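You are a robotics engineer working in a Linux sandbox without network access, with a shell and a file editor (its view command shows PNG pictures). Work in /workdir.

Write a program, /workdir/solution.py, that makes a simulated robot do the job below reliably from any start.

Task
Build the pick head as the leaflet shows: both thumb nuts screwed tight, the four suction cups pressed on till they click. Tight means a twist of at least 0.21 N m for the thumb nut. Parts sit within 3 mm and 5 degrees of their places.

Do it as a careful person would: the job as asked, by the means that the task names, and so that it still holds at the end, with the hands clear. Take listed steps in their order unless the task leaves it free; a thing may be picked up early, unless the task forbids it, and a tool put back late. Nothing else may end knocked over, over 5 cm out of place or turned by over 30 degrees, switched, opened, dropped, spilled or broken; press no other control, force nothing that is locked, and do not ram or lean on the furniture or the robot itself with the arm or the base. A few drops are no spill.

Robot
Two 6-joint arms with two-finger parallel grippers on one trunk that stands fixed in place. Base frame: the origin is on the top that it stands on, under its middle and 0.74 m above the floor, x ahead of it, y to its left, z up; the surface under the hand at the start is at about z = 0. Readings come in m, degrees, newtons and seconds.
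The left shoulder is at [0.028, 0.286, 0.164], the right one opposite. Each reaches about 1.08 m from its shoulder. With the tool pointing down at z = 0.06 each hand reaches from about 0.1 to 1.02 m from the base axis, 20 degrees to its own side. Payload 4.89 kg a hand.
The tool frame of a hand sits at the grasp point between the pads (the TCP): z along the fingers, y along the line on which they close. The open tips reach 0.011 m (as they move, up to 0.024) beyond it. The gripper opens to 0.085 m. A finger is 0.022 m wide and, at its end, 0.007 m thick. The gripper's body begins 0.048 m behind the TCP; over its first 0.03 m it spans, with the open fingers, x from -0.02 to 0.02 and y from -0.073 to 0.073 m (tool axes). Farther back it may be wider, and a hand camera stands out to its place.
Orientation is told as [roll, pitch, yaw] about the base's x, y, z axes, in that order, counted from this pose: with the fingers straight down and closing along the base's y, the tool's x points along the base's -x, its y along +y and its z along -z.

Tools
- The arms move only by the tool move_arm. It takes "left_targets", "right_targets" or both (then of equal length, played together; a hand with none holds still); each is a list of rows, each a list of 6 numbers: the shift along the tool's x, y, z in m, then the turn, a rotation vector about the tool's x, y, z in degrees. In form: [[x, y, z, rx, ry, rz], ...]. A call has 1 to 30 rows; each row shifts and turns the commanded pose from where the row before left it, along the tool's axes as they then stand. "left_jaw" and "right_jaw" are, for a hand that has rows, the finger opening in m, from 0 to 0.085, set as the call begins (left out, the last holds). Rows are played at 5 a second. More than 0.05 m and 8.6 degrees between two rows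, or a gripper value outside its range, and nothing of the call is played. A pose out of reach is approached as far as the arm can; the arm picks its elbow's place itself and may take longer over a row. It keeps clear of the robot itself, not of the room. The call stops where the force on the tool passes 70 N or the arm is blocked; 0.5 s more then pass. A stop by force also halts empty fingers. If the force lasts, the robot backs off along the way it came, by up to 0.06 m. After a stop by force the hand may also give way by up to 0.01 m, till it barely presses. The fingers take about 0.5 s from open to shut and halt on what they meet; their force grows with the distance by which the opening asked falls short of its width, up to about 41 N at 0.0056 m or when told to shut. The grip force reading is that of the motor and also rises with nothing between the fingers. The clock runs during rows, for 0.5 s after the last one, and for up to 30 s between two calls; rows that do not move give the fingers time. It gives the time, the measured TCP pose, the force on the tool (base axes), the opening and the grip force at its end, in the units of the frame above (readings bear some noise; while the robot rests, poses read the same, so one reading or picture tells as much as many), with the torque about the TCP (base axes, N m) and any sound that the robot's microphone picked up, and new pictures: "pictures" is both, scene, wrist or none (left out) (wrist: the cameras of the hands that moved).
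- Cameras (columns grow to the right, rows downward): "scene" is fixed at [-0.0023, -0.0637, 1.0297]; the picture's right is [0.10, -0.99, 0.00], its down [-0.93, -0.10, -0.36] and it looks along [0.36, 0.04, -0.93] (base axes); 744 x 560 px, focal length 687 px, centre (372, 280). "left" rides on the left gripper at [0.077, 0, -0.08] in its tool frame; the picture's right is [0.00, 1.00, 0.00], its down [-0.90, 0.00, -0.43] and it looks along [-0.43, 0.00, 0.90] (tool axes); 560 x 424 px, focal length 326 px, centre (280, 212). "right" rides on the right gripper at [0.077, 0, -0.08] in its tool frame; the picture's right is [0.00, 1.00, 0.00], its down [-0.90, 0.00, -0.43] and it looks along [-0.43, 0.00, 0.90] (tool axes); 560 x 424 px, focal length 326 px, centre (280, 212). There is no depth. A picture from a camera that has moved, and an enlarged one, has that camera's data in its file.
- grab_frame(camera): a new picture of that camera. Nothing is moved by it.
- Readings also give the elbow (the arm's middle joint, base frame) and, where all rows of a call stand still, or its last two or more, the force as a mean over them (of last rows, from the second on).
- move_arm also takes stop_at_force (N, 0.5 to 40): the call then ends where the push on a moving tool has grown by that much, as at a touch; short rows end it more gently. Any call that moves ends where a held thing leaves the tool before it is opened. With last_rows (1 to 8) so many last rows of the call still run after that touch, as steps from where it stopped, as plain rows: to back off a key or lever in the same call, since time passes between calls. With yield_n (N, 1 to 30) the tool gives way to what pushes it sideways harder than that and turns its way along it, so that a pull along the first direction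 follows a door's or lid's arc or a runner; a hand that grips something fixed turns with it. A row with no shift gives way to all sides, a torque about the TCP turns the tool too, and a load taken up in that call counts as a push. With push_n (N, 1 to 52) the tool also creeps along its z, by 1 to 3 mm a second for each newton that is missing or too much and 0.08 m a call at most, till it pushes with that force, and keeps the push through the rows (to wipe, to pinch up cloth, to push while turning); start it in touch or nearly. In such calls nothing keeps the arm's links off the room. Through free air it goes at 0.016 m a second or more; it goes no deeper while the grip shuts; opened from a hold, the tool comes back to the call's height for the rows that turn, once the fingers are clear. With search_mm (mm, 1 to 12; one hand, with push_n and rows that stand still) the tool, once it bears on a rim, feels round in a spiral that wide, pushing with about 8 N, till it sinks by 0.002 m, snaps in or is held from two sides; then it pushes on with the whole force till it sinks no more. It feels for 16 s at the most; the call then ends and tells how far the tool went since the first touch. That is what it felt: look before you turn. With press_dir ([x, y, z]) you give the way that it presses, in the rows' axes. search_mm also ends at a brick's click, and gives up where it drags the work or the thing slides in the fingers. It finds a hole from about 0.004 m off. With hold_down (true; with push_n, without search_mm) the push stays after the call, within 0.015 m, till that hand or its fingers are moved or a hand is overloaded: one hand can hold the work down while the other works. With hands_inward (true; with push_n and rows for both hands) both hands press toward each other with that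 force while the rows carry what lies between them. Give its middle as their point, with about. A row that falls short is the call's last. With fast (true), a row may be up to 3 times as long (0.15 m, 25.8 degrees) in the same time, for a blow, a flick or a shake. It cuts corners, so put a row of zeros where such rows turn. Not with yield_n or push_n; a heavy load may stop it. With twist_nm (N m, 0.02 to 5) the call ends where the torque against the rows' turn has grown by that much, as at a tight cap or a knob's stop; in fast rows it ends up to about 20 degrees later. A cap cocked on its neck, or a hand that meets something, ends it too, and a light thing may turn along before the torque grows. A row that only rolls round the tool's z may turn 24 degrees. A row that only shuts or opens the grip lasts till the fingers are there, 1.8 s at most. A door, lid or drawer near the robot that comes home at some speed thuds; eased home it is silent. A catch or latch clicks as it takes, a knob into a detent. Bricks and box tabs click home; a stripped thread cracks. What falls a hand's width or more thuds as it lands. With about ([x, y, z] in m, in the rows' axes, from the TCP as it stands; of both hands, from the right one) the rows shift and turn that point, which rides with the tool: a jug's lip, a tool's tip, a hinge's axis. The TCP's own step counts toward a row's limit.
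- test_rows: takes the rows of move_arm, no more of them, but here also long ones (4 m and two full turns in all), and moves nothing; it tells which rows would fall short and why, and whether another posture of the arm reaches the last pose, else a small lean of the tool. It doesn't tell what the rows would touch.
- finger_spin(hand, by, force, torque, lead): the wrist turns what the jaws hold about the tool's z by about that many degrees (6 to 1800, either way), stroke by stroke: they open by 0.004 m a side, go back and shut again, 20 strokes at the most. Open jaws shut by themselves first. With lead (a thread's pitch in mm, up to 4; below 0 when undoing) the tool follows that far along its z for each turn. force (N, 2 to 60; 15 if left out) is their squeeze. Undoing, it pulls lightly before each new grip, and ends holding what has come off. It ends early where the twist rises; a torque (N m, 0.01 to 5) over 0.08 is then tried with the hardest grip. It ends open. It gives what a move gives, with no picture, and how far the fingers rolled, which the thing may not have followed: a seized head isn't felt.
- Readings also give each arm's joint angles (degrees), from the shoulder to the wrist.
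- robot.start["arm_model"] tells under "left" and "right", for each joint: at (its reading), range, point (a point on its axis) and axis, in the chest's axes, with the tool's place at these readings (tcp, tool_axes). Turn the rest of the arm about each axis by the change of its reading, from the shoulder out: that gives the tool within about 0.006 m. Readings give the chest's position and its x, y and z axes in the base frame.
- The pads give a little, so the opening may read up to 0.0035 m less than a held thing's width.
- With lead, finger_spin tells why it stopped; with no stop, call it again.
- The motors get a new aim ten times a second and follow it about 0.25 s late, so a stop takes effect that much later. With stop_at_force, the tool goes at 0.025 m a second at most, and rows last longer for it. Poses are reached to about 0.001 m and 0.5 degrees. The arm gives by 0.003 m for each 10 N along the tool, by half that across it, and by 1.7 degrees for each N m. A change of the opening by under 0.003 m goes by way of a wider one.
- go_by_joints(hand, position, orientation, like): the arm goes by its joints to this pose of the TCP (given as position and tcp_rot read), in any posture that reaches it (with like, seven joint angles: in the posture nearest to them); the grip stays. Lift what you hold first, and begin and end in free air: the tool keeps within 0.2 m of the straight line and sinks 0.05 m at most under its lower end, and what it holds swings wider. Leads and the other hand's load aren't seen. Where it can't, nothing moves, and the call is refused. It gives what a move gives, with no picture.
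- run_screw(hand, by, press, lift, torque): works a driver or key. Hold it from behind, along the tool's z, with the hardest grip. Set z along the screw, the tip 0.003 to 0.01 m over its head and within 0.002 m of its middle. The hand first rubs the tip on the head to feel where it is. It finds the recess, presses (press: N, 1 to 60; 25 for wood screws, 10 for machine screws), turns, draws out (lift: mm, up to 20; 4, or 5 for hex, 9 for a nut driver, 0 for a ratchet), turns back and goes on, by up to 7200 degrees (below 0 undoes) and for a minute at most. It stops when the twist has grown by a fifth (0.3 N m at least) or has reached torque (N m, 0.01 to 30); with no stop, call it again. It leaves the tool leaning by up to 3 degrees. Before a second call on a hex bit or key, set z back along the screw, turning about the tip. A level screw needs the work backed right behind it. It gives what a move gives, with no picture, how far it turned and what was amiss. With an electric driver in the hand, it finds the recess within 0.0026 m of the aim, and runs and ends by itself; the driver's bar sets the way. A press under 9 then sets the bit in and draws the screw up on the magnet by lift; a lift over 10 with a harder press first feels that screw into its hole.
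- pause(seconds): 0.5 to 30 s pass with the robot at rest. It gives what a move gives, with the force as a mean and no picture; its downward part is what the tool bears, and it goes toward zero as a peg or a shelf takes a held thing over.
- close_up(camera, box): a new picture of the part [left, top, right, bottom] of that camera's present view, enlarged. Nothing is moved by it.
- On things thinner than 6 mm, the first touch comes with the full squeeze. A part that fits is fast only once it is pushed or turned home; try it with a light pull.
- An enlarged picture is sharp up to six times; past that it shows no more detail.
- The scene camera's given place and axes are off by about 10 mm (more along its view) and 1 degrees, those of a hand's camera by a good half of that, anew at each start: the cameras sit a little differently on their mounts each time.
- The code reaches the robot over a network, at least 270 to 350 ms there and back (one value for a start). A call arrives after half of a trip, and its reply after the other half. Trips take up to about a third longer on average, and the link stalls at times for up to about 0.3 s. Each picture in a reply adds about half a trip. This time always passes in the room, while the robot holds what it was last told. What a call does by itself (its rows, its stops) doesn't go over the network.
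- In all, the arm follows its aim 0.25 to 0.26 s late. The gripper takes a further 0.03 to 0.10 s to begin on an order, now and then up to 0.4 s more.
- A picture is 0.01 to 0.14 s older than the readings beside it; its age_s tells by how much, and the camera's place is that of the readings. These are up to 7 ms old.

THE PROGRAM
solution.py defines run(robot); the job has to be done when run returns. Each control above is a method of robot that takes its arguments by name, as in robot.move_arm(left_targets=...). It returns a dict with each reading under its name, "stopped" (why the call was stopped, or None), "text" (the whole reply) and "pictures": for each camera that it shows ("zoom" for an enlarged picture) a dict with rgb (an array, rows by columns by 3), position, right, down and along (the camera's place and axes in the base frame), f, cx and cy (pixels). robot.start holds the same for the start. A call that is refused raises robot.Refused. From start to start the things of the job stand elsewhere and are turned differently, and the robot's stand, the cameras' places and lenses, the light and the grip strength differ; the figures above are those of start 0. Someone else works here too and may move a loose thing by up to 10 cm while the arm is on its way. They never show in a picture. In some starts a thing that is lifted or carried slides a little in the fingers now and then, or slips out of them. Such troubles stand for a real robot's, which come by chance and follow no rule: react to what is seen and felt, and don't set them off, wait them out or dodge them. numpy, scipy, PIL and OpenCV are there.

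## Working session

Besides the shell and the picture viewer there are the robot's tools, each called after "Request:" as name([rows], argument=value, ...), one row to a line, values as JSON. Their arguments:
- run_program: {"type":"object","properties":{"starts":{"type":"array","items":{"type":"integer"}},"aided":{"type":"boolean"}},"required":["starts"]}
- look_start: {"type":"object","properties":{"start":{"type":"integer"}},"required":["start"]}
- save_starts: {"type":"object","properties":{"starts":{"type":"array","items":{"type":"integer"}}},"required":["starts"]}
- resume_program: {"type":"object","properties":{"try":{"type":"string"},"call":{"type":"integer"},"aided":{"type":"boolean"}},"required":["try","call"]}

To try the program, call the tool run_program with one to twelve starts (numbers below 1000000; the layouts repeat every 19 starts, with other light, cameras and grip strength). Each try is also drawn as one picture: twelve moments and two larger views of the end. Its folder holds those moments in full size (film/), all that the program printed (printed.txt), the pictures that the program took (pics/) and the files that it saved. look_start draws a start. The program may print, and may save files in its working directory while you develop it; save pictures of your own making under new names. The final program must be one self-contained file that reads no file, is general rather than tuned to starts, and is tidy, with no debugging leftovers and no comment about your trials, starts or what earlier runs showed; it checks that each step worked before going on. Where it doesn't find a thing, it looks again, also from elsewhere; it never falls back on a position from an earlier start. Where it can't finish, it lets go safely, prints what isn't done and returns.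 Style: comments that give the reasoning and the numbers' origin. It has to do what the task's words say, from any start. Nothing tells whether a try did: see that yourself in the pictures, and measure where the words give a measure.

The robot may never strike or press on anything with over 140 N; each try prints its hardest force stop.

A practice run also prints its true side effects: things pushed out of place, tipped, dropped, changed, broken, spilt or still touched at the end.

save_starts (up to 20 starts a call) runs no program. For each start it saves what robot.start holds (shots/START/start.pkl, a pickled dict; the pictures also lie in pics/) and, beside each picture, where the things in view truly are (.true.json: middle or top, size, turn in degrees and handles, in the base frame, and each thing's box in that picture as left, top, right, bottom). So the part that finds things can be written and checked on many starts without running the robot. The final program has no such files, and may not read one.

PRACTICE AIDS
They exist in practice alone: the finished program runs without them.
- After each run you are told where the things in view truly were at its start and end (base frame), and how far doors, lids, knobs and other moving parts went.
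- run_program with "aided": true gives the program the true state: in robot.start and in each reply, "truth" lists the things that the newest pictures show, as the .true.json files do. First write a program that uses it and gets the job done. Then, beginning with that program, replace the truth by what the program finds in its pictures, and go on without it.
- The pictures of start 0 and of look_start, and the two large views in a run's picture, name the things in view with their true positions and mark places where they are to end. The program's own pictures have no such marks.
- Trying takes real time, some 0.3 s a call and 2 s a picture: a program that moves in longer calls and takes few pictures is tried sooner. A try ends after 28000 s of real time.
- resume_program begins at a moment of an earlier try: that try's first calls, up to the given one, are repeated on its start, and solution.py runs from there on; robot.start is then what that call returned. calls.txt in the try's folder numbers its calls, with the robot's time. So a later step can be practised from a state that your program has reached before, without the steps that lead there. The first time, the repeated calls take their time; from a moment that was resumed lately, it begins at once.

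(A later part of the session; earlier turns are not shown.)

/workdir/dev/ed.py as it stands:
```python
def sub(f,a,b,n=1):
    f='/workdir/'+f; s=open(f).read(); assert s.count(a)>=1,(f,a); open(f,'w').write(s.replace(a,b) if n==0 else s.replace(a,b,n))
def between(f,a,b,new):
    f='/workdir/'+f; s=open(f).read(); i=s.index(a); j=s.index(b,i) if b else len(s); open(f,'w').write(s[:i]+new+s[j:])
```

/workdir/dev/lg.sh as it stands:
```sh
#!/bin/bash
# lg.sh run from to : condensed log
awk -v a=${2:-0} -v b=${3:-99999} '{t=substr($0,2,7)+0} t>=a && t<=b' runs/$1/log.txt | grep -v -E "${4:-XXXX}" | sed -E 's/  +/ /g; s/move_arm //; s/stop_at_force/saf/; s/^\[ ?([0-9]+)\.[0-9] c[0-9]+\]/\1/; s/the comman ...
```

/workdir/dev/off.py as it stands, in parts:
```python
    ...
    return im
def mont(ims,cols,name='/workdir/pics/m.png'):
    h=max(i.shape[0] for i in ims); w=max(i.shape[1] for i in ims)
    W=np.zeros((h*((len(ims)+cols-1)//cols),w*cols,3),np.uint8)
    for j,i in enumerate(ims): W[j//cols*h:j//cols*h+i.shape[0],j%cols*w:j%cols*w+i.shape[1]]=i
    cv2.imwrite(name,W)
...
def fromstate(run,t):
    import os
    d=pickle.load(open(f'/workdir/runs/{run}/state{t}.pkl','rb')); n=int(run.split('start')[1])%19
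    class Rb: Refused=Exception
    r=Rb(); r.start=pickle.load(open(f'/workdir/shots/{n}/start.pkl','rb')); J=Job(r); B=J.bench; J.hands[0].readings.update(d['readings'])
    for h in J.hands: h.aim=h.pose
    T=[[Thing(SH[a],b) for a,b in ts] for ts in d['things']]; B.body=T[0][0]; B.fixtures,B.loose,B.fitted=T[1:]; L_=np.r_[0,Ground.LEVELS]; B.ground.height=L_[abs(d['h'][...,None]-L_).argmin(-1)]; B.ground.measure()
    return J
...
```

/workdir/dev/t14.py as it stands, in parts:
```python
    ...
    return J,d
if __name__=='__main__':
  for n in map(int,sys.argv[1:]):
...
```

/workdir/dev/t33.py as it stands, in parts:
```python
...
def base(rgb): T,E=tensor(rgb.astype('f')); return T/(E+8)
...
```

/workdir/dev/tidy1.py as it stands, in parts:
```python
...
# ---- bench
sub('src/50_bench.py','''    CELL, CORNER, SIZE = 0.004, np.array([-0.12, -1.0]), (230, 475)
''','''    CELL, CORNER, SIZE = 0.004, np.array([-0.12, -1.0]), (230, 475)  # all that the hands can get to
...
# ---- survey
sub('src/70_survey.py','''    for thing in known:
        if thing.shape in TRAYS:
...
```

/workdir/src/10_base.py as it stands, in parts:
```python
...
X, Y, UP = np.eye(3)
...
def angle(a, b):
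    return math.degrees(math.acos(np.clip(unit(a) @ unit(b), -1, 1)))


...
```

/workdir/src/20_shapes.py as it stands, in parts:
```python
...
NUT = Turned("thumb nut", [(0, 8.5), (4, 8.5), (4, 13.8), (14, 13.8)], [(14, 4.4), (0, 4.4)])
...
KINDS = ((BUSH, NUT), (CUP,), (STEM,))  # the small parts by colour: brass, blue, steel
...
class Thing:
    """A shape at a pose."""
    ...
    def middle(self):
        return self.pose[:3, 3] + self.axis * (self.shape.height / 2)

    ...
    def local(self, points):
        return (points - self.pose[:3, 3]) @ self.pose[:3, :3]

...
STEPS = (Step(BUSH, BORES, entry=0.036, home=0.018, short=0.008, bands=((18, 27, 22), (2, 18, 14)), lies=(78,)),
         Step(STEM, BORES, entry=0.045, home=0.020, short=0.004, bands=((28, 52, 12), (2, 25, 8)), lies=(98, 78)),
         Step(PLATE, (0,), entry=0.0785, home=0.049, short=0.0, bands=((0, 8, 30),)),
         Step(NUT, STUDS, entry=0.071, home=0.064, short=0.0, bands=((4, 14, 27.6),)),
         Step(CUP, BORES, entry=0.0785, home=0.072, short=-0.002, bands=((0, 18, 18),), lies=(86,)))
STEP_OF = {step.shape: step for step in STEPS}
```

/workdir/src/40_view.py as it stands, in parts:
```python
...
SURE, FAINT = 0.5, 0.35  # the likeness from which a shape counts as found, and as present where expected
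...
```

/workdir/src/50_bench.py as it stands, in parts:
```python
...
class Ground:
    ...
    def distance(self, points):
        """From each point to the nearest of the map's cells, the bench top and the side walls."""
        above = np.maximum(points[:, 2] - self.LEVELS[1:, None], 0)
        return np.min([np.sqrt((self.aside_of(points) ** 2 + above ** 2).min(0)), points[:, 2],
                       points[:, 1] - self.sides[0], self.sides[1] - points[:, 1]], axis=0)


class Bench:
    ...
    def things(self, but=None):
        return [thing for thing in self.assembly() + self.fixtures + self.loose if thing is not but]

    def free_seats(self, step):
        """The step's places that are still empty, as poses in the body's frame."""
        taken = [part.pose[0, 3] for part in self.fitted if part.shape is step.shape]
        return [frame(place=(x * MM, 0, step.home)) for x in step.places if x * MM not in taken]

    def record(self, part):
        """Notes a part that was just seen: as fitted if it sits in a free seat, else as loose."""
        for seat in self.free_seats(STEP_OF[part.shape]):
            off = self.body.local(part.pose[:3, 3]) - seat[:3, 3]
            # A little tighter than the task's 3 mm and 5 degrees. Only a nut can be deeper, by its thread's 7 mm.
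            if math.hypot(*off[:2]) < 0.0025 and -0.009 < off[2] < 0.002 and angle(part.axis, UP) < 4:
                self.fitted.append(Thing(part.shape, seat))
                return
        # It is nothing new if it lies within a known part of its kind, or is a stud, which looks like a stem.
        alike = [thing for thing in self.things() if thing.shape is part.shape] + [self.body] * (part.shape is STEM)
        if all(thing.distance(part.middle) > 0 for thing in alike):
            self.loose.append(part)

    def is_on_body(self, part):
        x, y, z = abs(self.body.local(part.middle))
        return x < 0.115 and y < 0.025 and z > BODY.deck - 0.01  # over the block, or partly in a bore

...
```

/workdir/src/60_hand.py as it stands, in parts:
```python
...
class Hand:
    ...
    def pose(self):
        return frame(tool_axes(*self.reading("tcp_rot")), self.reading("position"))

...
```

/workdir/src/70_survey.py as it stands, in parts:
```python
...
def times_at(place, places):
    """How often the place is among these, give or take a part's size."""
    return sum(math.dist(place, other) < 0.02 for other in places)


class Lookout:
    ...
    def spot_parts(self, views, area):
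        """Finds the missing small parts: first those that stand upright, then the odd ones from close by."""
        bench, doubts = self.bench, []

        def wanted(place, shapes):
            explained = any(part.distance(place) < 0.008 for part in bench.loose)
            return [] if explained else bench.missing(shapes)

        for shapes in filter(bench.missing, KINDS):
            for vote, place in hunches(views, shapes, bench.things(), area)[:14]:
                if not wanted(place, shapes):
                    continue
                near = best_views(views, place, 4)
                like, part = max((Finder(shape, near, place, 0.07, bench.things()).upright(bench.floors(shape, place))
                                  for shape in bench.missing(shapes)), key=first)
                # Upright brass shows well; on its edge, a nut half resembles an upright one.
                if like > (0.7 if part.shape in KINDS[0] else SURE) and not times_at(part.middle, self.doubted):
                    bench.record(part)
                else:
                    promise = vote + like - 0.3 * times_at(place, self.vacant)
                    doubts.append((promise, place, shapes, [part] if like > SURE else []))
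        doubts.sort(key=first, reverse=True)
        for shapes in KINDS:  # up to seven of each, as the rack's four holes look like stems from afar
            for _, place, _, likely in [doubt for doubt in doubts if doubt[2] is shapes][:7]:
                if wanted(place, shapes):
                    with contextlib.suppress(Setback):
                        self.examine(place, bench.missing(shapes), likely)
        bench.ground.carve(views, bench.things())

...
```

Request:
run_program(starts=[132,202,273,344,415,486,557,628,699,770], aided=false)

```text
start 132: the program ran to its end; ended at 1261 s after 394 calls; force stops 0; side effects: none; picture: runs/029_start132/film.png
truly, at the start (base frame, m): guide bush middle [0.22, 0.115, 0.014], turned -166.0 degrees; nozzle stem middle [0.341, 0.361, 0.01], turned 34.0 degrees; guide bush middle [0.199, -0.054, 0.014], turned 113.0 degrees; nozzle stem middle [0.13, 0.096, 0.029], turned -105.0 degrees; guide bush middle [0.346, -0.101, 0.014], turned -68.0 degrees; nozzle stem middle [0.38, 0.153, 0.029], turned -78.0 degrees; guide bush middle [0.435, 0.196, 0.014], turned 123.0 degrees; nozzle stem middle [0.15, 0.288, 0.029], turned 53.0 degrees; keeper plate middle [0.434, -0.029, 0.018], turned -104.0 degrees; suction cup middle [0.147, -0.192, 0.009], turned 83.0 degrees; suction cup middle [0.173, -0.429, 0.009], turned -58.0 degrees; suction cup middle [0.157, -0.138, 0.009], turned 21.0 degrees; suction cup middle [0.34, -0.443, 0.009], turned -94.0 degrees; thumb nut middle [0.431, -0.222, 0.007], turned -58.0 degrees; thumb nut middle [0.373, -0.247, 0.007], turned -79.0 degrees; leaflet middle [0.616, -0.036, 0.133], turned -86.0 degrees
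truly, at the end (base frame, m): nozzle stem middle [0.276, -0.1, 0.049], turned 122.0 degrees; nozzle stem middle [0.278, 0.008, 0.049], turned -90.0 degrees; nozzle stem middle [0.277, -0.028, 0.049], turned -59.0 degrees; nozzle stem middle [0.276, -0.064, 0.049], turned 10.0 degrees; keeper plate middle [0.277, -0.046, 0.053], turned -91.0 degrees; suction cup middle [0.276, -0.064, 0.081], turned 70.0 degrees; suction cup middle [0.278, 0.008, 0.081], turned -47.0 degrees; suction cup middle [0.276, -0.1, 0.081], turned 57.0 degrees; suction cup middle [0.277, -0.028, 0.081], turned -147.0 degrees; thumb nut middle [0.278, 0.054, 0.064], turned 30.0 degrees; thumb nut middle [0.275, -0.146, 0.064], turned -35.0 degrees
[1227] setback: the suction cup didn't go in
[1261] the pick head is built
[1261] fitted 15 real 2315 cpu 130 calls 394

start 202: the program ran to its end; ended at 1014 s after 343 calls; force stops 0; side effects: none; picture: runs/029_start202/film.png
truly, at the start (base frame, m): guide bush middle [0.366, 0.177, 0.014], turned 103.0 degrees; nozzle stem middle [0.514, 0.199, 0.029], turned -14.0 degrees; guide bush middle [0.372, 0.242, 0.014], turned -171.0 degrees; nozzle stem middle [0.237, 0.332, 0.029], turned 121.0 degrees; guide bush middle [0.37, 0.289, 0.014], turned -64.0 degrees; nozzle stem middle [0.183, -0.026, 0.029], turned 149.0 degrees; guide bush middle [0.193, -0.149, 0.014], turned -89.0 degrees; nozzle stem middle [0.146, 0.244, 0.029], turned 43.0 degrees; keeper plate middle [0.423, 0.012, 0.018], turned -96.0 degrees; suction cup middle [0.356, 0.063, 0.009], turned -96.0 degrees; suction cup middle [0.134, -0.024, 0.009], turned 1.0 degrees; suction cup middle [0.38, -0.433, 0.009], turned -90.0 degrees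; suction cup middle [0.205, -0.356, 0.009], turned -55.0 degrees; thumb nut middle [0.151, -0.334, 0.007], turned 180.0 degrees; thumb nut middle [0.435, -0.346, 0.007], turned 61.0 degrees; leaflet middle [0.595, -0.137, 0.133], turned -83.0 degrees
truly, at the end (base frame, m): nozzle stem middle [0.278, -0.026, 0.049], turned 6.0 degrees; nozzle stem middle [0.278, -0.098, 0.049], turned -20.0 degrees; nozzle stem middle [0.278, -0.062, 0.049], turned 165.0 degrees; nozzle stem middle [0.277, 0.01, 0.049], turned -30.0 degrees; keeper plate middle [0.278, -0.044, 0.053], turned -89.0 degrees; suction cup middle [0.277, 0.01, 0.081], turned -89.0 degrees; suction cup middle [0.278, -0.026, 0.081], turned -39.0 degrees; suction cup middle [0.278, -0.098, 0.081], turned 11.0 degrees; suction cup middle [0.278, -0.062, 0.081], turned -65.0 degrees; thumb nut middle [0.277, 0.056, 0.064], turned -108.0 degrees; thumb nut middle [0.279, -0.144, 0.064], turned 60.0 degrees
[1014] the pick head is built
[1014] fitted 15 real 1748 cpu 113 calls 343

start 273: the program ran to its end; ended at 1123 s after 411 calls; force stops 0; side effects: none; picture: runs/029_start273/film.png
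truly, at the start (base frame, m): guide bush middle [0.211, 0.261, 0.014], turned 16.0 degrees; nozzle stem middle [0.172, 0.204, 0.029], turned -16.0 degrees; guide bush middle [0.229, 0.123, 0.014], turned -117.0 degrees; nozzle stem middle [0.381, 0.245, 0.029], turned 130.0 degrees; guide bush middle [0.336, 0.302, 0.014], turned 73.0 degrees; nozzle stem middle [0.453, 0.205, 0.029], turned 112.0 degrees; guide bush middle [0.354, 0.096, 0.014], turned -20.0 degrees; nozzle stem middle [0.378, 0.35, 0.029], turned -47.0 degrees; keeper plate middle [0.433, -0.063, 0.018], turned -94.0 degrees; suction cup middle [0.205, -0.131, 0.009], turned 170.0 degrees; suction cup middle [0.23, -0.413, 0.009], turned -72.0 degrees; suction cup middle [0.325, -0.42, 0.009], turned 105.0 degrees; suction cup middle [0.236, -0.314, 0.008], turned 101.0 degrees; thumb nut middle [0.391, -0.29, 0.007], turned -24.0 degrees; thumb nut middle [0.268, -0.366, 0.017], turned -83.0 degrees; leaflet middle [0.609, -0.127, 0.133], turned -93.0 degrees
truly, at the end (base frame, m): guide bush middle [0.278, -0.063, 0.032], turned -19.0 degrees; nozzle stem middle [0.278, 0.009, 0.049], turned 5.0 degrees; guide bush middle [0.277, -0.1, 0.032], turned -111.0 degrees; nozzle stem middle [0.277, -0.027, 0.049], turned 61.0 degrees; nozzle stem middle [0.278, -0.063, 0.049], turned 123.0 degrees; nozzle stem middle [0.277, -0.1, 0.049], turned -2.0 degrees; keeper plate middle [0.277, -0.046, 0.053], turned -90.0 degrees; suction cup middle [0.277, -0.1, 0.081], turned 178.0 degrees; suction cup middle [0.277, -0.027, 0.081], turned -9.0 degrees; suction cup middle [0.278, -0.063, 0.081], turned 148.0 degrees; suction cup middle [0.278, 0.009, 0.081], turned -120.0 degrees; thumb nut middle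 [0.277, -0.145, 0.064], turned 38.0 degrees; thumb nut middle [0.278, 0.055, 0.064], turned -79.0 degrees
[218] setback: a guide bush isn't where it was
[546] setback: the thumb nut has left the fingers
[1122] the pick head is built
[1122] fitted 15 real 1927 cpu 122 calls 411

start 344: the program ran to its end; ended at 1657 s after 577 calls; force stops 0; side effects: none; picture: runs/029_start344/film.png
truly, at the start (base frame, m): guide bush middle [0.379, 0.241, 0.014], turned 104.0 degrees; nozzle stem middle [0.086, 0.051, 0.029], turned 146.0 degrees; guide bush middle [0.206, 0.204, 0.014], turned 49.0 degrees; nozzle stem middle [0.141, 0.143, 0.029], turned -75.0 degrees; guide bush middle [0.216, 0.156, 0.014], turned -143.0 degrees; nozzle stem middle [0.193, 0.043, 0.029], turned 38.0 degrees; guide bush middle [0.388, 0.068, 0.014], turned -56.0 degrees; nozzle stem middle [0.452, 0.101, 0.029], turned -95.0 degrees; keeper plate middle [0.378, -0.082, 0.018], turned -100.0 degrees; suction cup middle [0.464, 0.031, 0.009], turned -176.0 degrees; suction cup middle [0.158, -0.172, 0.009], turned 177.0 degrees; suction cup middle [0.171, -0.26, 0.009], turned 12.0 degrees; suction cup middle [0.446, -0.237, 0.009], turned 19.0 degrees; thumb nut middle [0.512, -0.346, 0.007], turned -78.0 degrees; thumb nut middle [0.137, -0.303, 0.007], turned 1.0 degrees; leaflet middle [0.611, -0.025, 0.133], turned -92.0 degrees
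truly, at the end (base frame, m): guide bush middle [0.278, -0.113, 0.032], turned 3.0 degrees; nozzle stem middle [0.277, -0.149, 0.049], turned 92.0 degrees; nozzle stem middle [0.278, -0.041, 0.049], turned -54.0 degrees; guide bush middle [0.278, -0.078, 0.032], turned -121.0 degrees; nozzle stem middle [0.193, 0.043, 0.029], turned 38.0 degrees; nozzle stem middle [0.452, 0.101, 0.029], turned -95.0 degrees; keeper plate middle [0.278, -0.095, 0.053], turned -90.0 degrees; suction cup middle [0.278, -0.041, 0.081], turned 159.0 degrees; suction cup middle [0.277, -0.149, 0.081], turned 174.0 degrees; suction cup middle [0.267, -0.101, 0.066], turned 136.0 degrees; suction cup middle [0.2, -0.08, 0.009], turned 25.0 degrees; thumb nut middle [0.278, 0.005, 0.064], turned 35.0 degrees; thumb nut middle [0.277, -0.195, 0.064], turned 10.0 degrees
[197] setback: a guide bush isn't where it was
[934] setback: the suction cup didn't go in
[965] setback: the suction cup didn't go in
[990] setback: the suction cup didn't go in
[1047] setback: the suction cup didn't go in
[1069] setback: the suction cup didn't go in
[1102] setback: the suction cup didn't go in
[1158] setback: the suction cup didn't go in
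[1179] setback: the suction cup didn't go in
[1199] setback: the suction cup didn't go in
[1256] setback: the suction cup didn't go in
[1278] setback: the suction cup didn't go in
[1300] setback: the suction cup didn't go in
[1358] setback: the suction cup didn't go in
[1383] setback: the suction cup didn't go in
[1414] setback: the suction cup didn't go in
[1479] setback: the suction cup didn't go in
[1511] setback: the suction cup didn't go in
[1568] setback: the suction cup didn't go in
[1598] setback: the suction cup didn't go in
[1628] setback: the suction cup didn't go in
[1650] stopped: GiveUp('too many setbacks')
[1657] not done: 2 x suction cup to fit
[1657] fitted 13 real 3158 cpu 152 calls 577

start 415: the program ran to its end; ended at 1270 s after 399 calls; force stops 0; side effects: none; picture: runs/029_start415/film.png
truly, at the start (base frame, m): guide bush middle [0.389, 0.206, 0.014], turned 25.0 degrees; nozzle stem middle [0.15, 0.078, 0.029], turned 179.0 degrees; guide bush middle [0.401, 0.081, 0.014], turned -118.0 degrees; guide bush middle [0.327, 0.23, 0.014], turned 25.0 degrees; nozzle stem middle [0.302, 0.401, 0.029], turned -178.0 degrees; nozzle stem middle [0.227, 0.384, 0.029], turned 74.0 degrees; keeper plate middle [0.344, -0.033, 0.018], turned -86.0 degrees; suction cup middle [0.095, -0.096, 0.009], turned 101.0 degrees; suction cup middle [0.202, -0.157, 0.009], turned 158.0 degrees; suction cup middle [0.138, -0.202, 0.009], turned 115.0 degrees; suction cup middle [0.106, -0.026, 0.009], turned -123.0 degrees; thumb nut middle [0.028, -0.224, 0.007], turned -78.0 degrees; thumb nut middle [0.188, -0.284, 0.013], turned 127.0 degrees; leaflet middle [0.562, 0.041, 0.133], turned -95.0 degrees; red plug-in card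 middle [0.34, 0.478, 0.028], turned 0.0 degrees; plate rest middle [0.344, -0.033, 0.007], turned -86.0 degrees
truly, at the end (base frame, m): nozzle stem middle [0.227, 0.06, 0.049], turned -169.0 degrees; nozzle stem middle [0.229, -0.048, 0.049], turned 155.0 degrees; nozzle stem middle [0.228, -0.011, 0.049], turned 2.0 degrees; nozzle stem middle [0.228, 0.024, 0.049], turned -118.0 degrees; keeper plate middle [0.228, 0.007, 0.053], turned -89.0 degrees; suction cup middle [0.227, 0.06, 0.081], turned 79.0 degrees; suction cup middle [0.229, -0.048, 0.081], turned 166.0 degrees; suction cup middle [0.228, -0.011, 0.081], turned 122.0 degrees; suction cup middle [0.228, 0.024, 0.081], turned -14.0 degrees; thumb nut middle [0.226, 0.106, 0.064], turned -125.0 degrees; thumb nut middle [0.229, -0.094, 0.064], turned 100.0 degrees
[283] setback: the guide bush has left the fingers
[1270] the pick head is built
[1270] fitted 15 real 2237 cpu 156 calls 399

start 486: the program ran to its end; ended at 1443 s after 566 calls; force stops 0; side effects: none; picture: runs/029_start486/film.png
truly, at the start (base frame, m): guide bush middle [0.199, 0.294, 0.014], turned -111.0 degrees; nozzle stem middle [0.406, 0.151, 0.029], turned -43.0 degrees; guide bush middle [0.446, 0.071, 0.014], turned -44.0 degrees; nozzle stem middle [0.11, 0.181, 0.029], turned -24.0 degrees; guide bush middle [0.224, 0.158, 0.014], turned 57.0 degrees; nozzle stem middle [0.284, 0.216, 0.036], turned 162.0 degrees; guide bush middle [0.236, 0.395, 0.014], turned -29.0 degrees; nozzle stem middle [0.393, 0.201, 0.029], turned 145.0 degrees; keeper plate middle [0.38, -0.032, 0.018], turned -89.0 degrees; suction cup middle [0.47, -0.224, 0.009], turned -174.0 degrees; suction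 cup middle [0.556, -0.252, 0.009], turned -4.0 degrees; thumb nut middle [0.153, 0.051, 0.007], turned -92.0 degrees; thumb nut middle [0.135, -0.084, 0.007], turned -138.0 degrees; leaflet middle [0.593, 0.015, 0.133], turned -92.0 degrees; red plug-in card middle [0.39, 0.478, 0.028], turned 0.0 degrees; heat sink middle [0.343, 0.46, 0.018], turned -90.0 degrees
truly, at the end (base frame, m): nozzle stem middle [0.279, -0.048, 0.049], turned -101.0 degrees; nozzle stem middle [0.279, 0.024, 0.049], turned 109.0 degrees; nozzle stem middle [0.279, -0.012, 0.049], turned 171.0 degrees; keeper plate middle [0.279, 0.005, 0.053], turned -90.0 degrees; suction cup middle [0.337, -0.337, 0.019], turned -10.0 degrees; suction cup middle [0.279, -0.048, 0.081], turned 137.0 degrees; suction cup middle [0.279, 0.059, 0.081], turned 60.0 degrees; suction cup middle [0.279, -0.012, 0.081], turned 116.0 degrees; thumb nut middle [0.278, 0.105, 0.064], turned -96.0 degrees; thumb nut middle [0.279, -0.095, 0.064], turned -125.0 degrees
[472] setback: the thumb nut has left the fingers
[511] setback: the fingers didn't get the thumb nut
[1038] setback: there is no room to grip a suction cup
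[1059] setback: there is no room to grip a suction cup
[1075] setback: there is no room to grip a suction cup
[1091] setback: there is no room to grip a suction cup
[1107] setback: there is no room to grip a suction cup
[1123] setback: there is no room to grip a suction cup
[1138] setback: there is no room to grip a suction cup
[1155] setback: there is no room to grip a suction cup
[1171] setback: there is no room to grip a suction cup
[1188] setback: there is no room to grip a suction cup
[1204] setback: there is no room to grip a suction cup
[1221] setback: there is no room to grip a suction cup
[1237] setback: there is no room to grip a suction cup
[1254] setback: there is no room to grip a suction cup
[1270] setback: there is no room to grip a suction cup
[1287] setback: there is no room to grip a suction cup
[1303] setback: there is no room to grip a suction cup
[1320] setback: there is no room to grip a suction cup
[1336] setback: there is no room to grip a suction cup
[1351] setback: there is no room to grip a suction cup
[1368] setback: there is no room to grip a suction cup
[1384] setback: there is no room to grip a suction cup
[1401] setback: there is no room to grip a suction cup
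[1418] setback: there is no room to grip a suction cup
[1434] setback: there is no room to grip a suction cup
[1434] stopped: GiveUp('too many setbacks')
[1443] not done: 1 x suction cup to fit
[1443] fitted 14 real 2427 cpu 211 calls 566

start 557: the program ran to its end; ended at 981 s after 346 calls; force stops 0; side effects: none; picture: runs/029_start557/film.png
truly, at the start (base frame, m): guide bush middle [0.314, 0.316, 0.014], turned 129.0 degrees; nozzle stem middle [0.46, 0.222, 0.029], turned 36.0 degrees; guide bush middle [0.159, 0.122, 0.014], turned -63.0 degrees; nozzle stem middle [0.412, 0.137, 0.029], turned -153.0 degrees; guide bush middle [0.258, 0.296, 0.014], turned -83.0 degrees; nozzle stem middle [0.138, 0.064, 0.029], turned -18.0 degrees; guide bush middle [0.142, -0.092, 0.014], turned 138.0 degrees; nozzle stem middle [0.237, 0.102, 0.029], turned 78.0 degrees; keeper plate middle [0.397, -0.046, 0.018], turned -94.0 degrees; suction cup middle [0.23, -0.314, 0.019], turned 177.0 degrees; suction cup middle [0.39, -0.228, 0.009], turned 58.0 degrees; suction cup middle [0.257, -0.281, 0.019], turned 102.0 degrees; thumb nut middle [0.414, -0.408, 0.007], turned 134.0 degrees; thumb nut middle [0.096, -0.24, 0.007], turned -95.0 degrees; leaflet middle [0.547, -0.069, 0.133], turned -91.0 degrees; plate rest middle [0.397, -0.046, 0.007], turned -94.0 degrees
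truly, at the end (base frame, m): nozzle stem middle [0.228, -0.099, 0.049], turned -88.0 degrees; nozzle stem middle [0.229, -0.064, 0.049], turned -133.0 degrees; guide bush middle [0.229, -0.064, 0.032], turned -19.0 degrees; nozzle stem middle [0.228, 0.008, 0.049], turned -13.0 degrees; nozzle stem middle [0.228, -0.028, 0.049], turned 77.0 degrees; keeper plate middle [0.229, -0.045, 0.053], turned -90.0 degrees; suction cup middle [0.228, -0.028, 0.081], turned 14.0 degrees; suction cup middle [0.229, -0.064, 0.081], turned 146.0 degrees; suction cup middle [0.228, -0.099, 0.081], turned 36.0 degrees; suction cup middle [0.228, 0.008, 0.081], turned 132.0 degrees; thumb nut middle [0.229, 0.055, 0.064], turned -37.0 degrees; thumb nut middle [0.228, -0.145, 0.064], turned -78.0 degrees
[826] setback: the fingers didn't get the suction cup
[981] the pick head is built
[981] fitted 15 real 1712 cpu 98 calls 346

start 628: the program ran to its end; ended at 1122 s after 376 calls; force stops 0; side effects: none; picture: runs/029_start628/film.png
truly, at the start (base frame, m): guide bush middle [0.444, 0.158, 0.014], turned -66.0 degrees; nozzle stem middle [0.153, 0.097, 0.029], turned -98.0 degrees; guide bush middle [0.194, 0.041, 0.014], turned 53.0 degrees; nozzle stem middle [0.207, 0.167, 0.029], turned -49.0 degrees; guide bush middle [0.432, 0.247, 0.014], turned -104.0 degrees; nozzle stem middle [0.195, 0.376, 0.029], turned -82.0 degrees; guide bush middle [0.415, 0.344, 0.014], turned 32.0 degrees; nozzle stem middle [0.373, 0.112, 0.029], turned -22.0 degrees; keeper plate middle [0.426, -0.023, 0.018], turned -86.0 degrees; suction cup middle [0.357, 0.031, 0.009], turned -35.0 degrees; suction cup middle [0.483, -0.232, 0.009], turned -79.0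 degrees; suction cup middle [0.343, -0.149, 0.009], turned -14.0 degrees; suction cup middle [0.126, -0.206, 0.019], turned 134.0 degrees; thumb nut middle [0.191, -0.296, 0.017], turned 14.0 degrees; thumb nut middle [0.524, -0.222, 0.007], turned -97.0 degrees; leaflet middle [0.583, 0.045, 0.133], turned -92.0 degrees
truly, at the end (base frame, m): nozzle stem middle [0.277, -0.014, 0.049], turned -94.0 degrees; nozzle stem middle [0.277, 0.022, 0.049], turned -87.0 degrees; nozzle stem middle [0.277, -0.05, 0.049], turned -95.0 degrees; nozzle stem middle [0.277, 0.058, 0.049], turned -28.0 degrees; keeper plate middle [0.278, 0.003, 0.053], turned -91.0 degrees; suction cup middle [0.277, 0.058, 0.081], turned -14.0 degrees; suction cup middle [0.277, 0.022, 0.081], turned -63.0 degrees; suction cup middle [0.277, -0.05, 0.081], turned -27.0 degrees; suction cup middle [0.277, -0.014, 0.081], turned 171.0 degrees; thumb nut middle [0.278, 0.104, 0.064], turned 42.0 degrees; thumb nut middle [0.277, -0.096, 0.064], turned -136.0 degrees
[440] setback: the keeper plate doesn't look seated
[1122] the pick head is built
[1122] fitted 15 real 2001 cpu 91 calls 376

start 699: the program ran to its end; ended at 857 s after 339 calls; force stops 0; side effects: none; picture: runs/029_start699/film.png
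truly, at the start (base frame, m): guide bush middle [0.385, 0.149, 0.014], turned -99.0 degrees; nozzle stem middle [0.073, 0.162, 0.029], turned -10.0 degrees; guide bush middle [0.127, 0.206, 0.014], turned -145.0 degrees; nozzle stem middle [0.341, 0.148, 0.029], turned 65.0 degrees; guide bush middle [0.301, -0.031, 0.014], turned 10.0 degrees; guide bush middle [0.346, 0.279, 0.014], turned -159.0 degrees; nozzle stem middle [0.147, 0.012, 0.029], turned -80.0 degrees; keeper plate middle [0.35, 0.005, 0.018], turned -90.0 degrees; suction cup middle [0.315, -0.273, 0.009], turned -54.0 degrees; suction cup middle [0.349, -0.229, 0.009], turned -147.0 degrees; suction cup middle [0.411, -0.016, 0.009], turned 122.0 degrees; suction cup middle [0.179, -0.265, 0.019], turned -76.0 degrees; thumb nut middle [0.408, -0.119, 0.007], turned -73.0 degrees; thumb nut middle [0.2, -0.141, 0.017], turned -99.0 degrees; leaflet middle [0.554, -0.045, 0.133], turned -92.0 degrees; red plug-in card middle [0.34, 0.478, 0.028], turned 0.0 degrees
truly, at the end (base frame, m): guide bush middle [0.23, 0.023, 0.032], turned -57.0 degrees; nozzle stem middle [0.073, 0.162, 0.029], turned -10.0 degrees; guide bush middle [0.132, 0.358, 0.009], turned 139.0 degrees; nozzle stem middle [0.341, 0.148, 0.029], turned 65.0 degrees; guide bush middle [0.23, -0.013, 0.032], turned -16.0 degrees; nozzle stem middle [0.103, 0.272, 0.029], turned -171.0 degrees; guide bush middle [0.23, -0.049, 0.032], turned 177.0 degrees; nozzle stem middle [0.147, 0.012, 0.029], turned -80.0 degrees; keeper plate middle [0.35, 0.005, 0.018], turned -90.0 degrees; suction cup middle [0.315, -0.273, 0.009], turned -54.0 degrees; suction cup middle [0.349, -0.229, 0.009], turned -147.0 degrees; suction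 cup middle [0.411, -0.016, 0.009], turned 122.0 degrees; suction cup middle [0.179, -0.265, 0.019], turned -76.0 degrees; thumb nut middle [0.408, -0.119, 0.007], turned -73.0 degrees; thumb nut middle [0.2, -0.141, 0.017], turned -99.0 degrees
[231] setback: the fingers didn't get the guide bush
[263] setback: the guide bush has left the fingers
[381] setback: there is no room to grip a guide bush
[404] setback: there is no room to grip a guide bush
[425] setback: there is no room to grip a guide bush
[446] setback: there is no room to grip a guide bush
[466] setback: there is no room to grip a guide bush
[486] setback: there is no room to grip a guide bush
[508] setback: there is no room to grip a guide bush
[529] setback: there is no room to grip a guide bush
[549] setback: there is no room to grip a guide bush
[569] setback: there is no room to grip a guide bush
[590] setback: there is no room to grip a guide bush
[610] setback: there is no room to grip a guide bush
[632] setback: there is no room to grip a guide bush
[652] setback: there is no room to grip a guide bush
[673] setback: there is no room to grip a guide bush
[695] setback: there is no room to grip a guide bush
[716] setback: there is no room to grip a guide bush
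[736] setback: there is no room to grip a guide bush
[757] setback: there is no room to grip a guide bush
[777] setback: there is no room to grip a guide bush
[798] setback: there is no room to grip a guide bush
[819] setback: there is no room to grip a guide bush
[840] setback: there is no room to grip a guide bush
[840] stopped: GiveUp('too many setbacks')
[857] not done: 1 x guide bush to fit, 4 x nozzle stem to fit, 1 x keeper plate to fit, 2 x thumb nut to fit, 4 x suction cup to fit
[857] fitted 3 real 1180 cpu 148 calls 339

start 770: the program ran to its end; ended at 958 s after 356 calls; force stops 0; side effects: none; picture: runs/029_start770/film.png
truly, at the start (base frame, m): guide bush middle [0.369, 0.214, 0.014], turned -52.0 degrees; nozzle stem middle [0.48, 0.193, 0.029], turned -177.0 degrees; guide bush middle [0.399, 0.149, 0.014], turned 83.0 degrees; nozzle stem middle [0.142, 0.216, 0.029], turned 143.0 degrees; guide bush middle [0.22, 0.193, 0.014], turned 27.0 degrees; nozzle stem middle [0.352, 0.121, 0.008], turned 104.0 degrees; guide bush middle [0.453, 0.242, 0.014], turned -12.0 degrees; nozzle stem middle [0.203, -0.015, 0.029], turned -121.0 degrees; keeper plate middle [0.4, 0.005, 0.018], turned -90.0 degrees; suction cup middle [0.442, 0.0, 0.009], turned -115.0 degrees; suction cup middle [0.351, 0.063, 0.009], turned 176.0 degrees; suction cup middle [0.107, -0.14, 0.009], turned -9.0 degrees; suction cup middle [0.319, -0.395, 0.009], turned 81.0 degrees; thumb nut middle [0.396, -0.179, 0.007], turned 136.0 degrees; thumb nut middle [0.098, -0.083, 0.007], turned 66.0 degrees; leaflet middle [0.59, -0.059, 0.133], turned -96.0 degrees
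truly, at the end (base frame, m): nozzle stem middle [0.278, 0.023, 0.049], turned 133.0 degrees; nozzle stem middle [0.277, 0.06, 0.049], turned 152.0 degrees; nozzle stem middle [0.278, -0.048, 0.049], turned 119.0 degrees; nozzle stem middle [0.278, -0.012, 0.049], turned -121.0 degrees; keeper plate middle [0.277, 0.006, 0.053], turned -90.0 degrees; suction cup middle [0.278, -0.012, 0.081], turned -155.0 degrees; suction cup middle [0.277, 0.06, 0.081], turned 151.0 degrees; suction cup middle [0.278, -0.048, 0.081], turned 44.0 degrees; suction cup middle [0.278, 0.023, 0.081], turned 105.0 degrees; thumb nut middle [0.277, 0.106, 0.064], turned -162.0 degrees; thumb nut middle [0.279, -0.094, 0.064], turned 40.0 degrees
[958] the pick head is built
[958] fitted 15 real 1704 cpu 97 calls 356
```

```bash
cd /workdir
W=130 dev/lg.sh 029_start344 60 420 'finger_spin|track_body|spot_parts|recover|saf|stop_at|_jaw|insert|load' | grep -vE "spot (cup|nut|bush)" | head -50
```

```text
157 #1 survey rack [295.6 149.9 16. ] t0.0 d[ 0.6 -0.1] -0.1 L0.97 
157 #2 survey board [ 293.9 -339.7 8. ] t0.0 d[-1.1 0.4] -0.2 L0.93 
157 spot stem [140.6 143.1 29.3] t0.0 L0.46
157 spot stem [86.8 52.1 29.3] t0.0 L0.53
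157 spot stem [ 279. -112. 40.2] t0.0 L0.52
157 spot stem [279.4 -77.6 40.2] t0.0 L0.52
157 examine [141. 143. 52.]
191 #3 search stem [141.2 143. 29.3] t0.0 L0.74
191 pick bush [215.6 155.8 13.4] t0.0 right [216. 156. 37.] lean0 jaw34 f0 w22 gf0
197 #4 _rck/recheck bush [215.6 155.8 13.4] t0.0 d[0. 0.] 0.0 L0.00 NO
197 #5 _rck/recheck bush [205.7 203.8 13.4] t0.0 d[ 0.1 -0.4] -0.0 L0.87 
197 setback: a guide bush isn't where it was
201 review [216. 156. 13.]
211 #6 review bush [206.2 203.9 13.4] t0.0 d[0.5 0.1] -0.0 L0.86 
211 pick bush [206.2 203.9 13.4] t0.0 right [206. 204. 37.] lean0 jaw34 f0 w22 gf0
215 #7 _rck/recheck bush [206.3 204. 13.4] t0.0 d[0.1 0.1] -0.0 L0.94 
238 #11 seat bush [280.6 -41. 31.3] t0.1 L0.95 
238 pick bush [387.7 68.1 13.4] t0.0 right [388. 68. 37.] lean0 jaw34 f0 w22 gf0
242 #12 _rck/recheck bush [388.1 67.9 13.4] t0.0 d[ 0.3 -0.2] -0.0 L0.91 
242 #13 _rck/recheck plate [377.6 -81.6 18. ] t0.0 d[-0.7 0.2] -0.0 L0.97 
264 #17 seat bush [ 279.9 -149.7 30.9] t0.2 L0.94 
264 pick bush [143. 94.5 13.5] t0.0 right [143. 95. 37.] lean0 jaw34 f8 w22 gf0
269 #18 _rck/recheck bush [143. 94. 13.5] t0.0 d[-0. -0.5] -0.0 L0.93 
269 #19 _rck/recheck stem [141.4 142.7 29.3] t0.0 d[ 0.2 -0.3] -0.0 L0.75 
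292 #23 seat bush [280.2 -77.3 31.4] t0.2 L0.97 
292 pick bush [378.8 241. 13.4] t0.0 right [379. 241. 37.] lean0 jaw34 f4 w22 gf0
297 #24 _rck/recheck bush [379.3 241.3 13.4] t0.0 d[0.4 0.3] -0.0 L0.95 
317 r {'push_n': 12, 'search_mm': 3} at [ 280. -112.6 60.1] [-0.1, -0.4, -105.0] op20.8 F[-0.4, 0.0, -0.2] T0.0 the right tool wen
325 #28 seat bush [ 280.1 -113.2 31. ] t0.3 L0.97 
325 pick stem [141.4 142.7 29.3] t0.0 right [141. 143. 55.] lean0 jaw24 f2 w12 gf2
335 #29 _rck/recheck stem [141.2 143. 29.3] t0.0 d[-0.2 0.2] -0.0 L0.68 
358 #33 seat stem [280.4 -40.1 49.9] t0.3 L0.74 
358 pick stem [86.8 52.1 29.3] t0.0 right [93. 55. 59.] lean15 jaw24 f26 w12 gf9
373 #34 _rck/recheck stem [85.7 50.8 29.3] t0.0 d[-1. -1.3] -0.2 L0.68 
398 #38 seat stem [ 279.4 -148.7 49.7] t0.3 L0.66 
398 pick plate [377.6 -81.6 18. ] t0.0 right [378. -82. 32.] lean0 jaw42 f0 w30 gf0
404 #39 _rck/recheck plate [378.1 -81.5 18. ] t0.0 d[0.5 0.1] -0.1 L0.98 
```

```bash
cd /workdir/dev && python3 - <<'E'
from ed import *
between('src/50_bench.py','''        for seat in self.free_seats(STEP_OF[part.shape]):''','''        # It is nothing new''','''        step = STEP_OF[part.shape]
        is_due = not any(self.free_seats(earlier) for earlier in STEPS[:STEPS.index(step)])
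        deepest = 0.009 if part.shape is NUT else 0.003  # a nut may have run down its thread's 7 mm
        for seat in self.free_seats(step) if is_due else ():
            off = self.body.local(part.pose[:3, 3]) - seat[:3, 3]
            # A little tighter than the task's 3 mm and 5 degrees.
            if math.hypot(*off[:2]) < 0.0025 and -deepest < off[2] < 0.002 and angle(part.axis, UP) < 4:
                self.fitted.append(Thing(part.shape, seat))
                return
''')
between('src/70_survey.py','''                # Upright brass shows well''','''        doubts.sort(''','''                # On the body only a close look counts, as an empty bore looks much like a part from afar.
                likely = [part] if like > SURE and not bench.is_on_body(part) else []
                # Upright brass shows well; on its edge, a nut half resembles an upright one.
                if likely and (like > 0.7 or part.shape not in KINDS[0]) and not times_at(part.middle, self.doubted):
                    bench.record(part)
                else:
                    doubts.append((vote + like - 0.3 * times_at(place, self.vacant), place, shapes, likely))
''')
sub('src/70_survey.py','bench.things(), area)[:14]:','bench.things(), area)[:20]:')
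E
cd ..; W=130 dev/lg.sh 029_start486 100 220 'finger_spin|track_body|spot_parts|recover|saf|stop_at|_jaw|insert|load' | grep -E "cup|board"; W=130 dev/lg.sh 029_start486 1030 1060 | head; W=130 dev/lg.sh 029_start699 225 385 'finger_spin|track_body|spot_parts|recover|saf|stop_at|_jaw|insert|load|seat|recheck'
cat > dev/map.py <<'E'
from off import *
def hmap(J,c,R=.12,cur=None):
    B=J.bench; x,y=np.meshgrid(np.arange(R,-R,-R/200),np.arange(R,-R,-R/200),indexing='ij'); P=np.dstack([x+c[0],y+c[1],0*x])
    g=B.ground; ij=np.clip(np.rint((P[...,:2]-g.CORNER)/g.CELL).astype(int),0,np.subtract(g.SIZE,1)); hh=g.height[ij[...,0],ij[...,1]]
    im=cv2.applyColorMap(np.uint8(np.clip(hh/.1,0,1)*255),cv2.COLORMAP_TURBO); im[hh<=.006]=255
    for z in (.004,.009,.015,.025,.035,.05,.07):
        for o in B.things():
            if math.dist(o.middle[:2],c[:2])<R+.15: im[o.distance(P+z*UP)<0]=180-z*2500
    for h in J.hands: im[abs(np.hypot(*(P[...,:2]-h.linkage.base[:2]).transpose(2,0,1))-.075)<.001]=(0,160,0)
    return im
if __name__=='__main__':
    ims=[]
    for a in sys.argv[1:]:
        run,t,x,y=a.split(','); ims.append(hmap(fromstate(run,t),np.array([float(x),float(y)])/1000))
    cv2.imwrite('/workdir/pics/m.png',np.hstack(ims))
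E
ls runs/029_start486/state1* runs/029_start699/state4* | tr '\n' ' ' | sed 's/runs\/029_start//g' | cut -c1-600
```

```text
122 #2 survey board [ 292. -258. 8.] t0.0 d[-0.5 -0.6] -0.6 L0.85 
122 spot cup [ 470.2 -223.7 8.9] t0.0 L0.63
122 spot cup [ 190.6 -300.7 8.9] t0.0 L0.59
122 spot cup [ 334.9 -336.5 8.9] t0.0 L0.71
122 spot cup [ 555.9 -252.4 8.9] t0.0 L0.54
1037 #86 sight_on_body/track_body body [279.3 5.3 35.5] t0.0 d[0.1 0. ] 0.1 L0.72 
1037 #87 seat cup [278.6 -12.3 80.6] t0.6 L0.84 
1037 setback: there is no room to grip a suction cup
1037 recover
1045 review [ 335. -336. 9.]
1058 #88 review cup [ 337.6 -337.9 8.9] t0.0 d[ 2.7 -1.4] -8.5 L0.58 
1058 spot_parts
1058 setback: there is no room to grip a suction cup
1058 recover
231 setback: the fingers didn't get the guide bush
233 review [127. 206. 13.]
245 #6 review bush [127. 206.2 13.4] t0.0 d[0. 0.] 0.0 L0.00 NO
245 spot bush [149.3 282.9 13.5] t0.0 L0.93
245 pick bush [149.3 282.9 13.5] t0.0 right [149. 283. 37.] lean0 jaw34 f8 w22 gf0
263 setback: the guide bush has left the fingers
265 review [149. 284. 78.]
279 #9 review stem [103.1 272. 29.3] t0.0 d[ 0.1 -0. ] -0.0 L0.59 
279 examine [132. 354. 8.]
293 #10 search bush [132.4 358.5 9.4] t78.0 L0.78
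293 pick bush [346. 278.5 13.4] t0.0 right [346. 278. 37.] lean0 jaw34 f3 w22 gf0
321 pick bush [300.8 -30.8 13.4] t0.0 right [301. -31. 37.] lean0 jaw34 f4 w22 gf0
346 pick bush [384.7 148.6 13.4] t0.0 right [385. 149. 37.] lean0 jaw34 f6 w22 gf0
371 r {'push_n': 12, 'search_mm': 3} at [229.5 21.9 60.3] [-0.6, -0.2, 90.4] op21.5 F[0.4, 0.6, -0.6] T-0.01 the right tool went s
380 setback: there is no room to grip a guide bush
486/state1037.pkl 486/state1058.pkl 486/state1074.pkl 486/state1090.pkl 486/state1107.pkl 486/state1122.pkl 486/state1138.pkl 486/state1154.pkl 486/state1171.pkl 486/state1187.pkl 486/state1203.pkl 486/state1220.pkl 486/state1237.pkl 486/state1253.pkl 486/state1270.pkl 486/state1287.pkl 486/state1303.pkl 486/state1319.pkl 486/state1335.pkl 486/state1351.pkl 486/state1367.pkl 486/state1384.pkl 486/state1401.pkl 486/state1417.pkl 699/state403.pkl 699/state425.pkl 699/state445.pkl 699/state466.pkl 699/state486.pkl 
```

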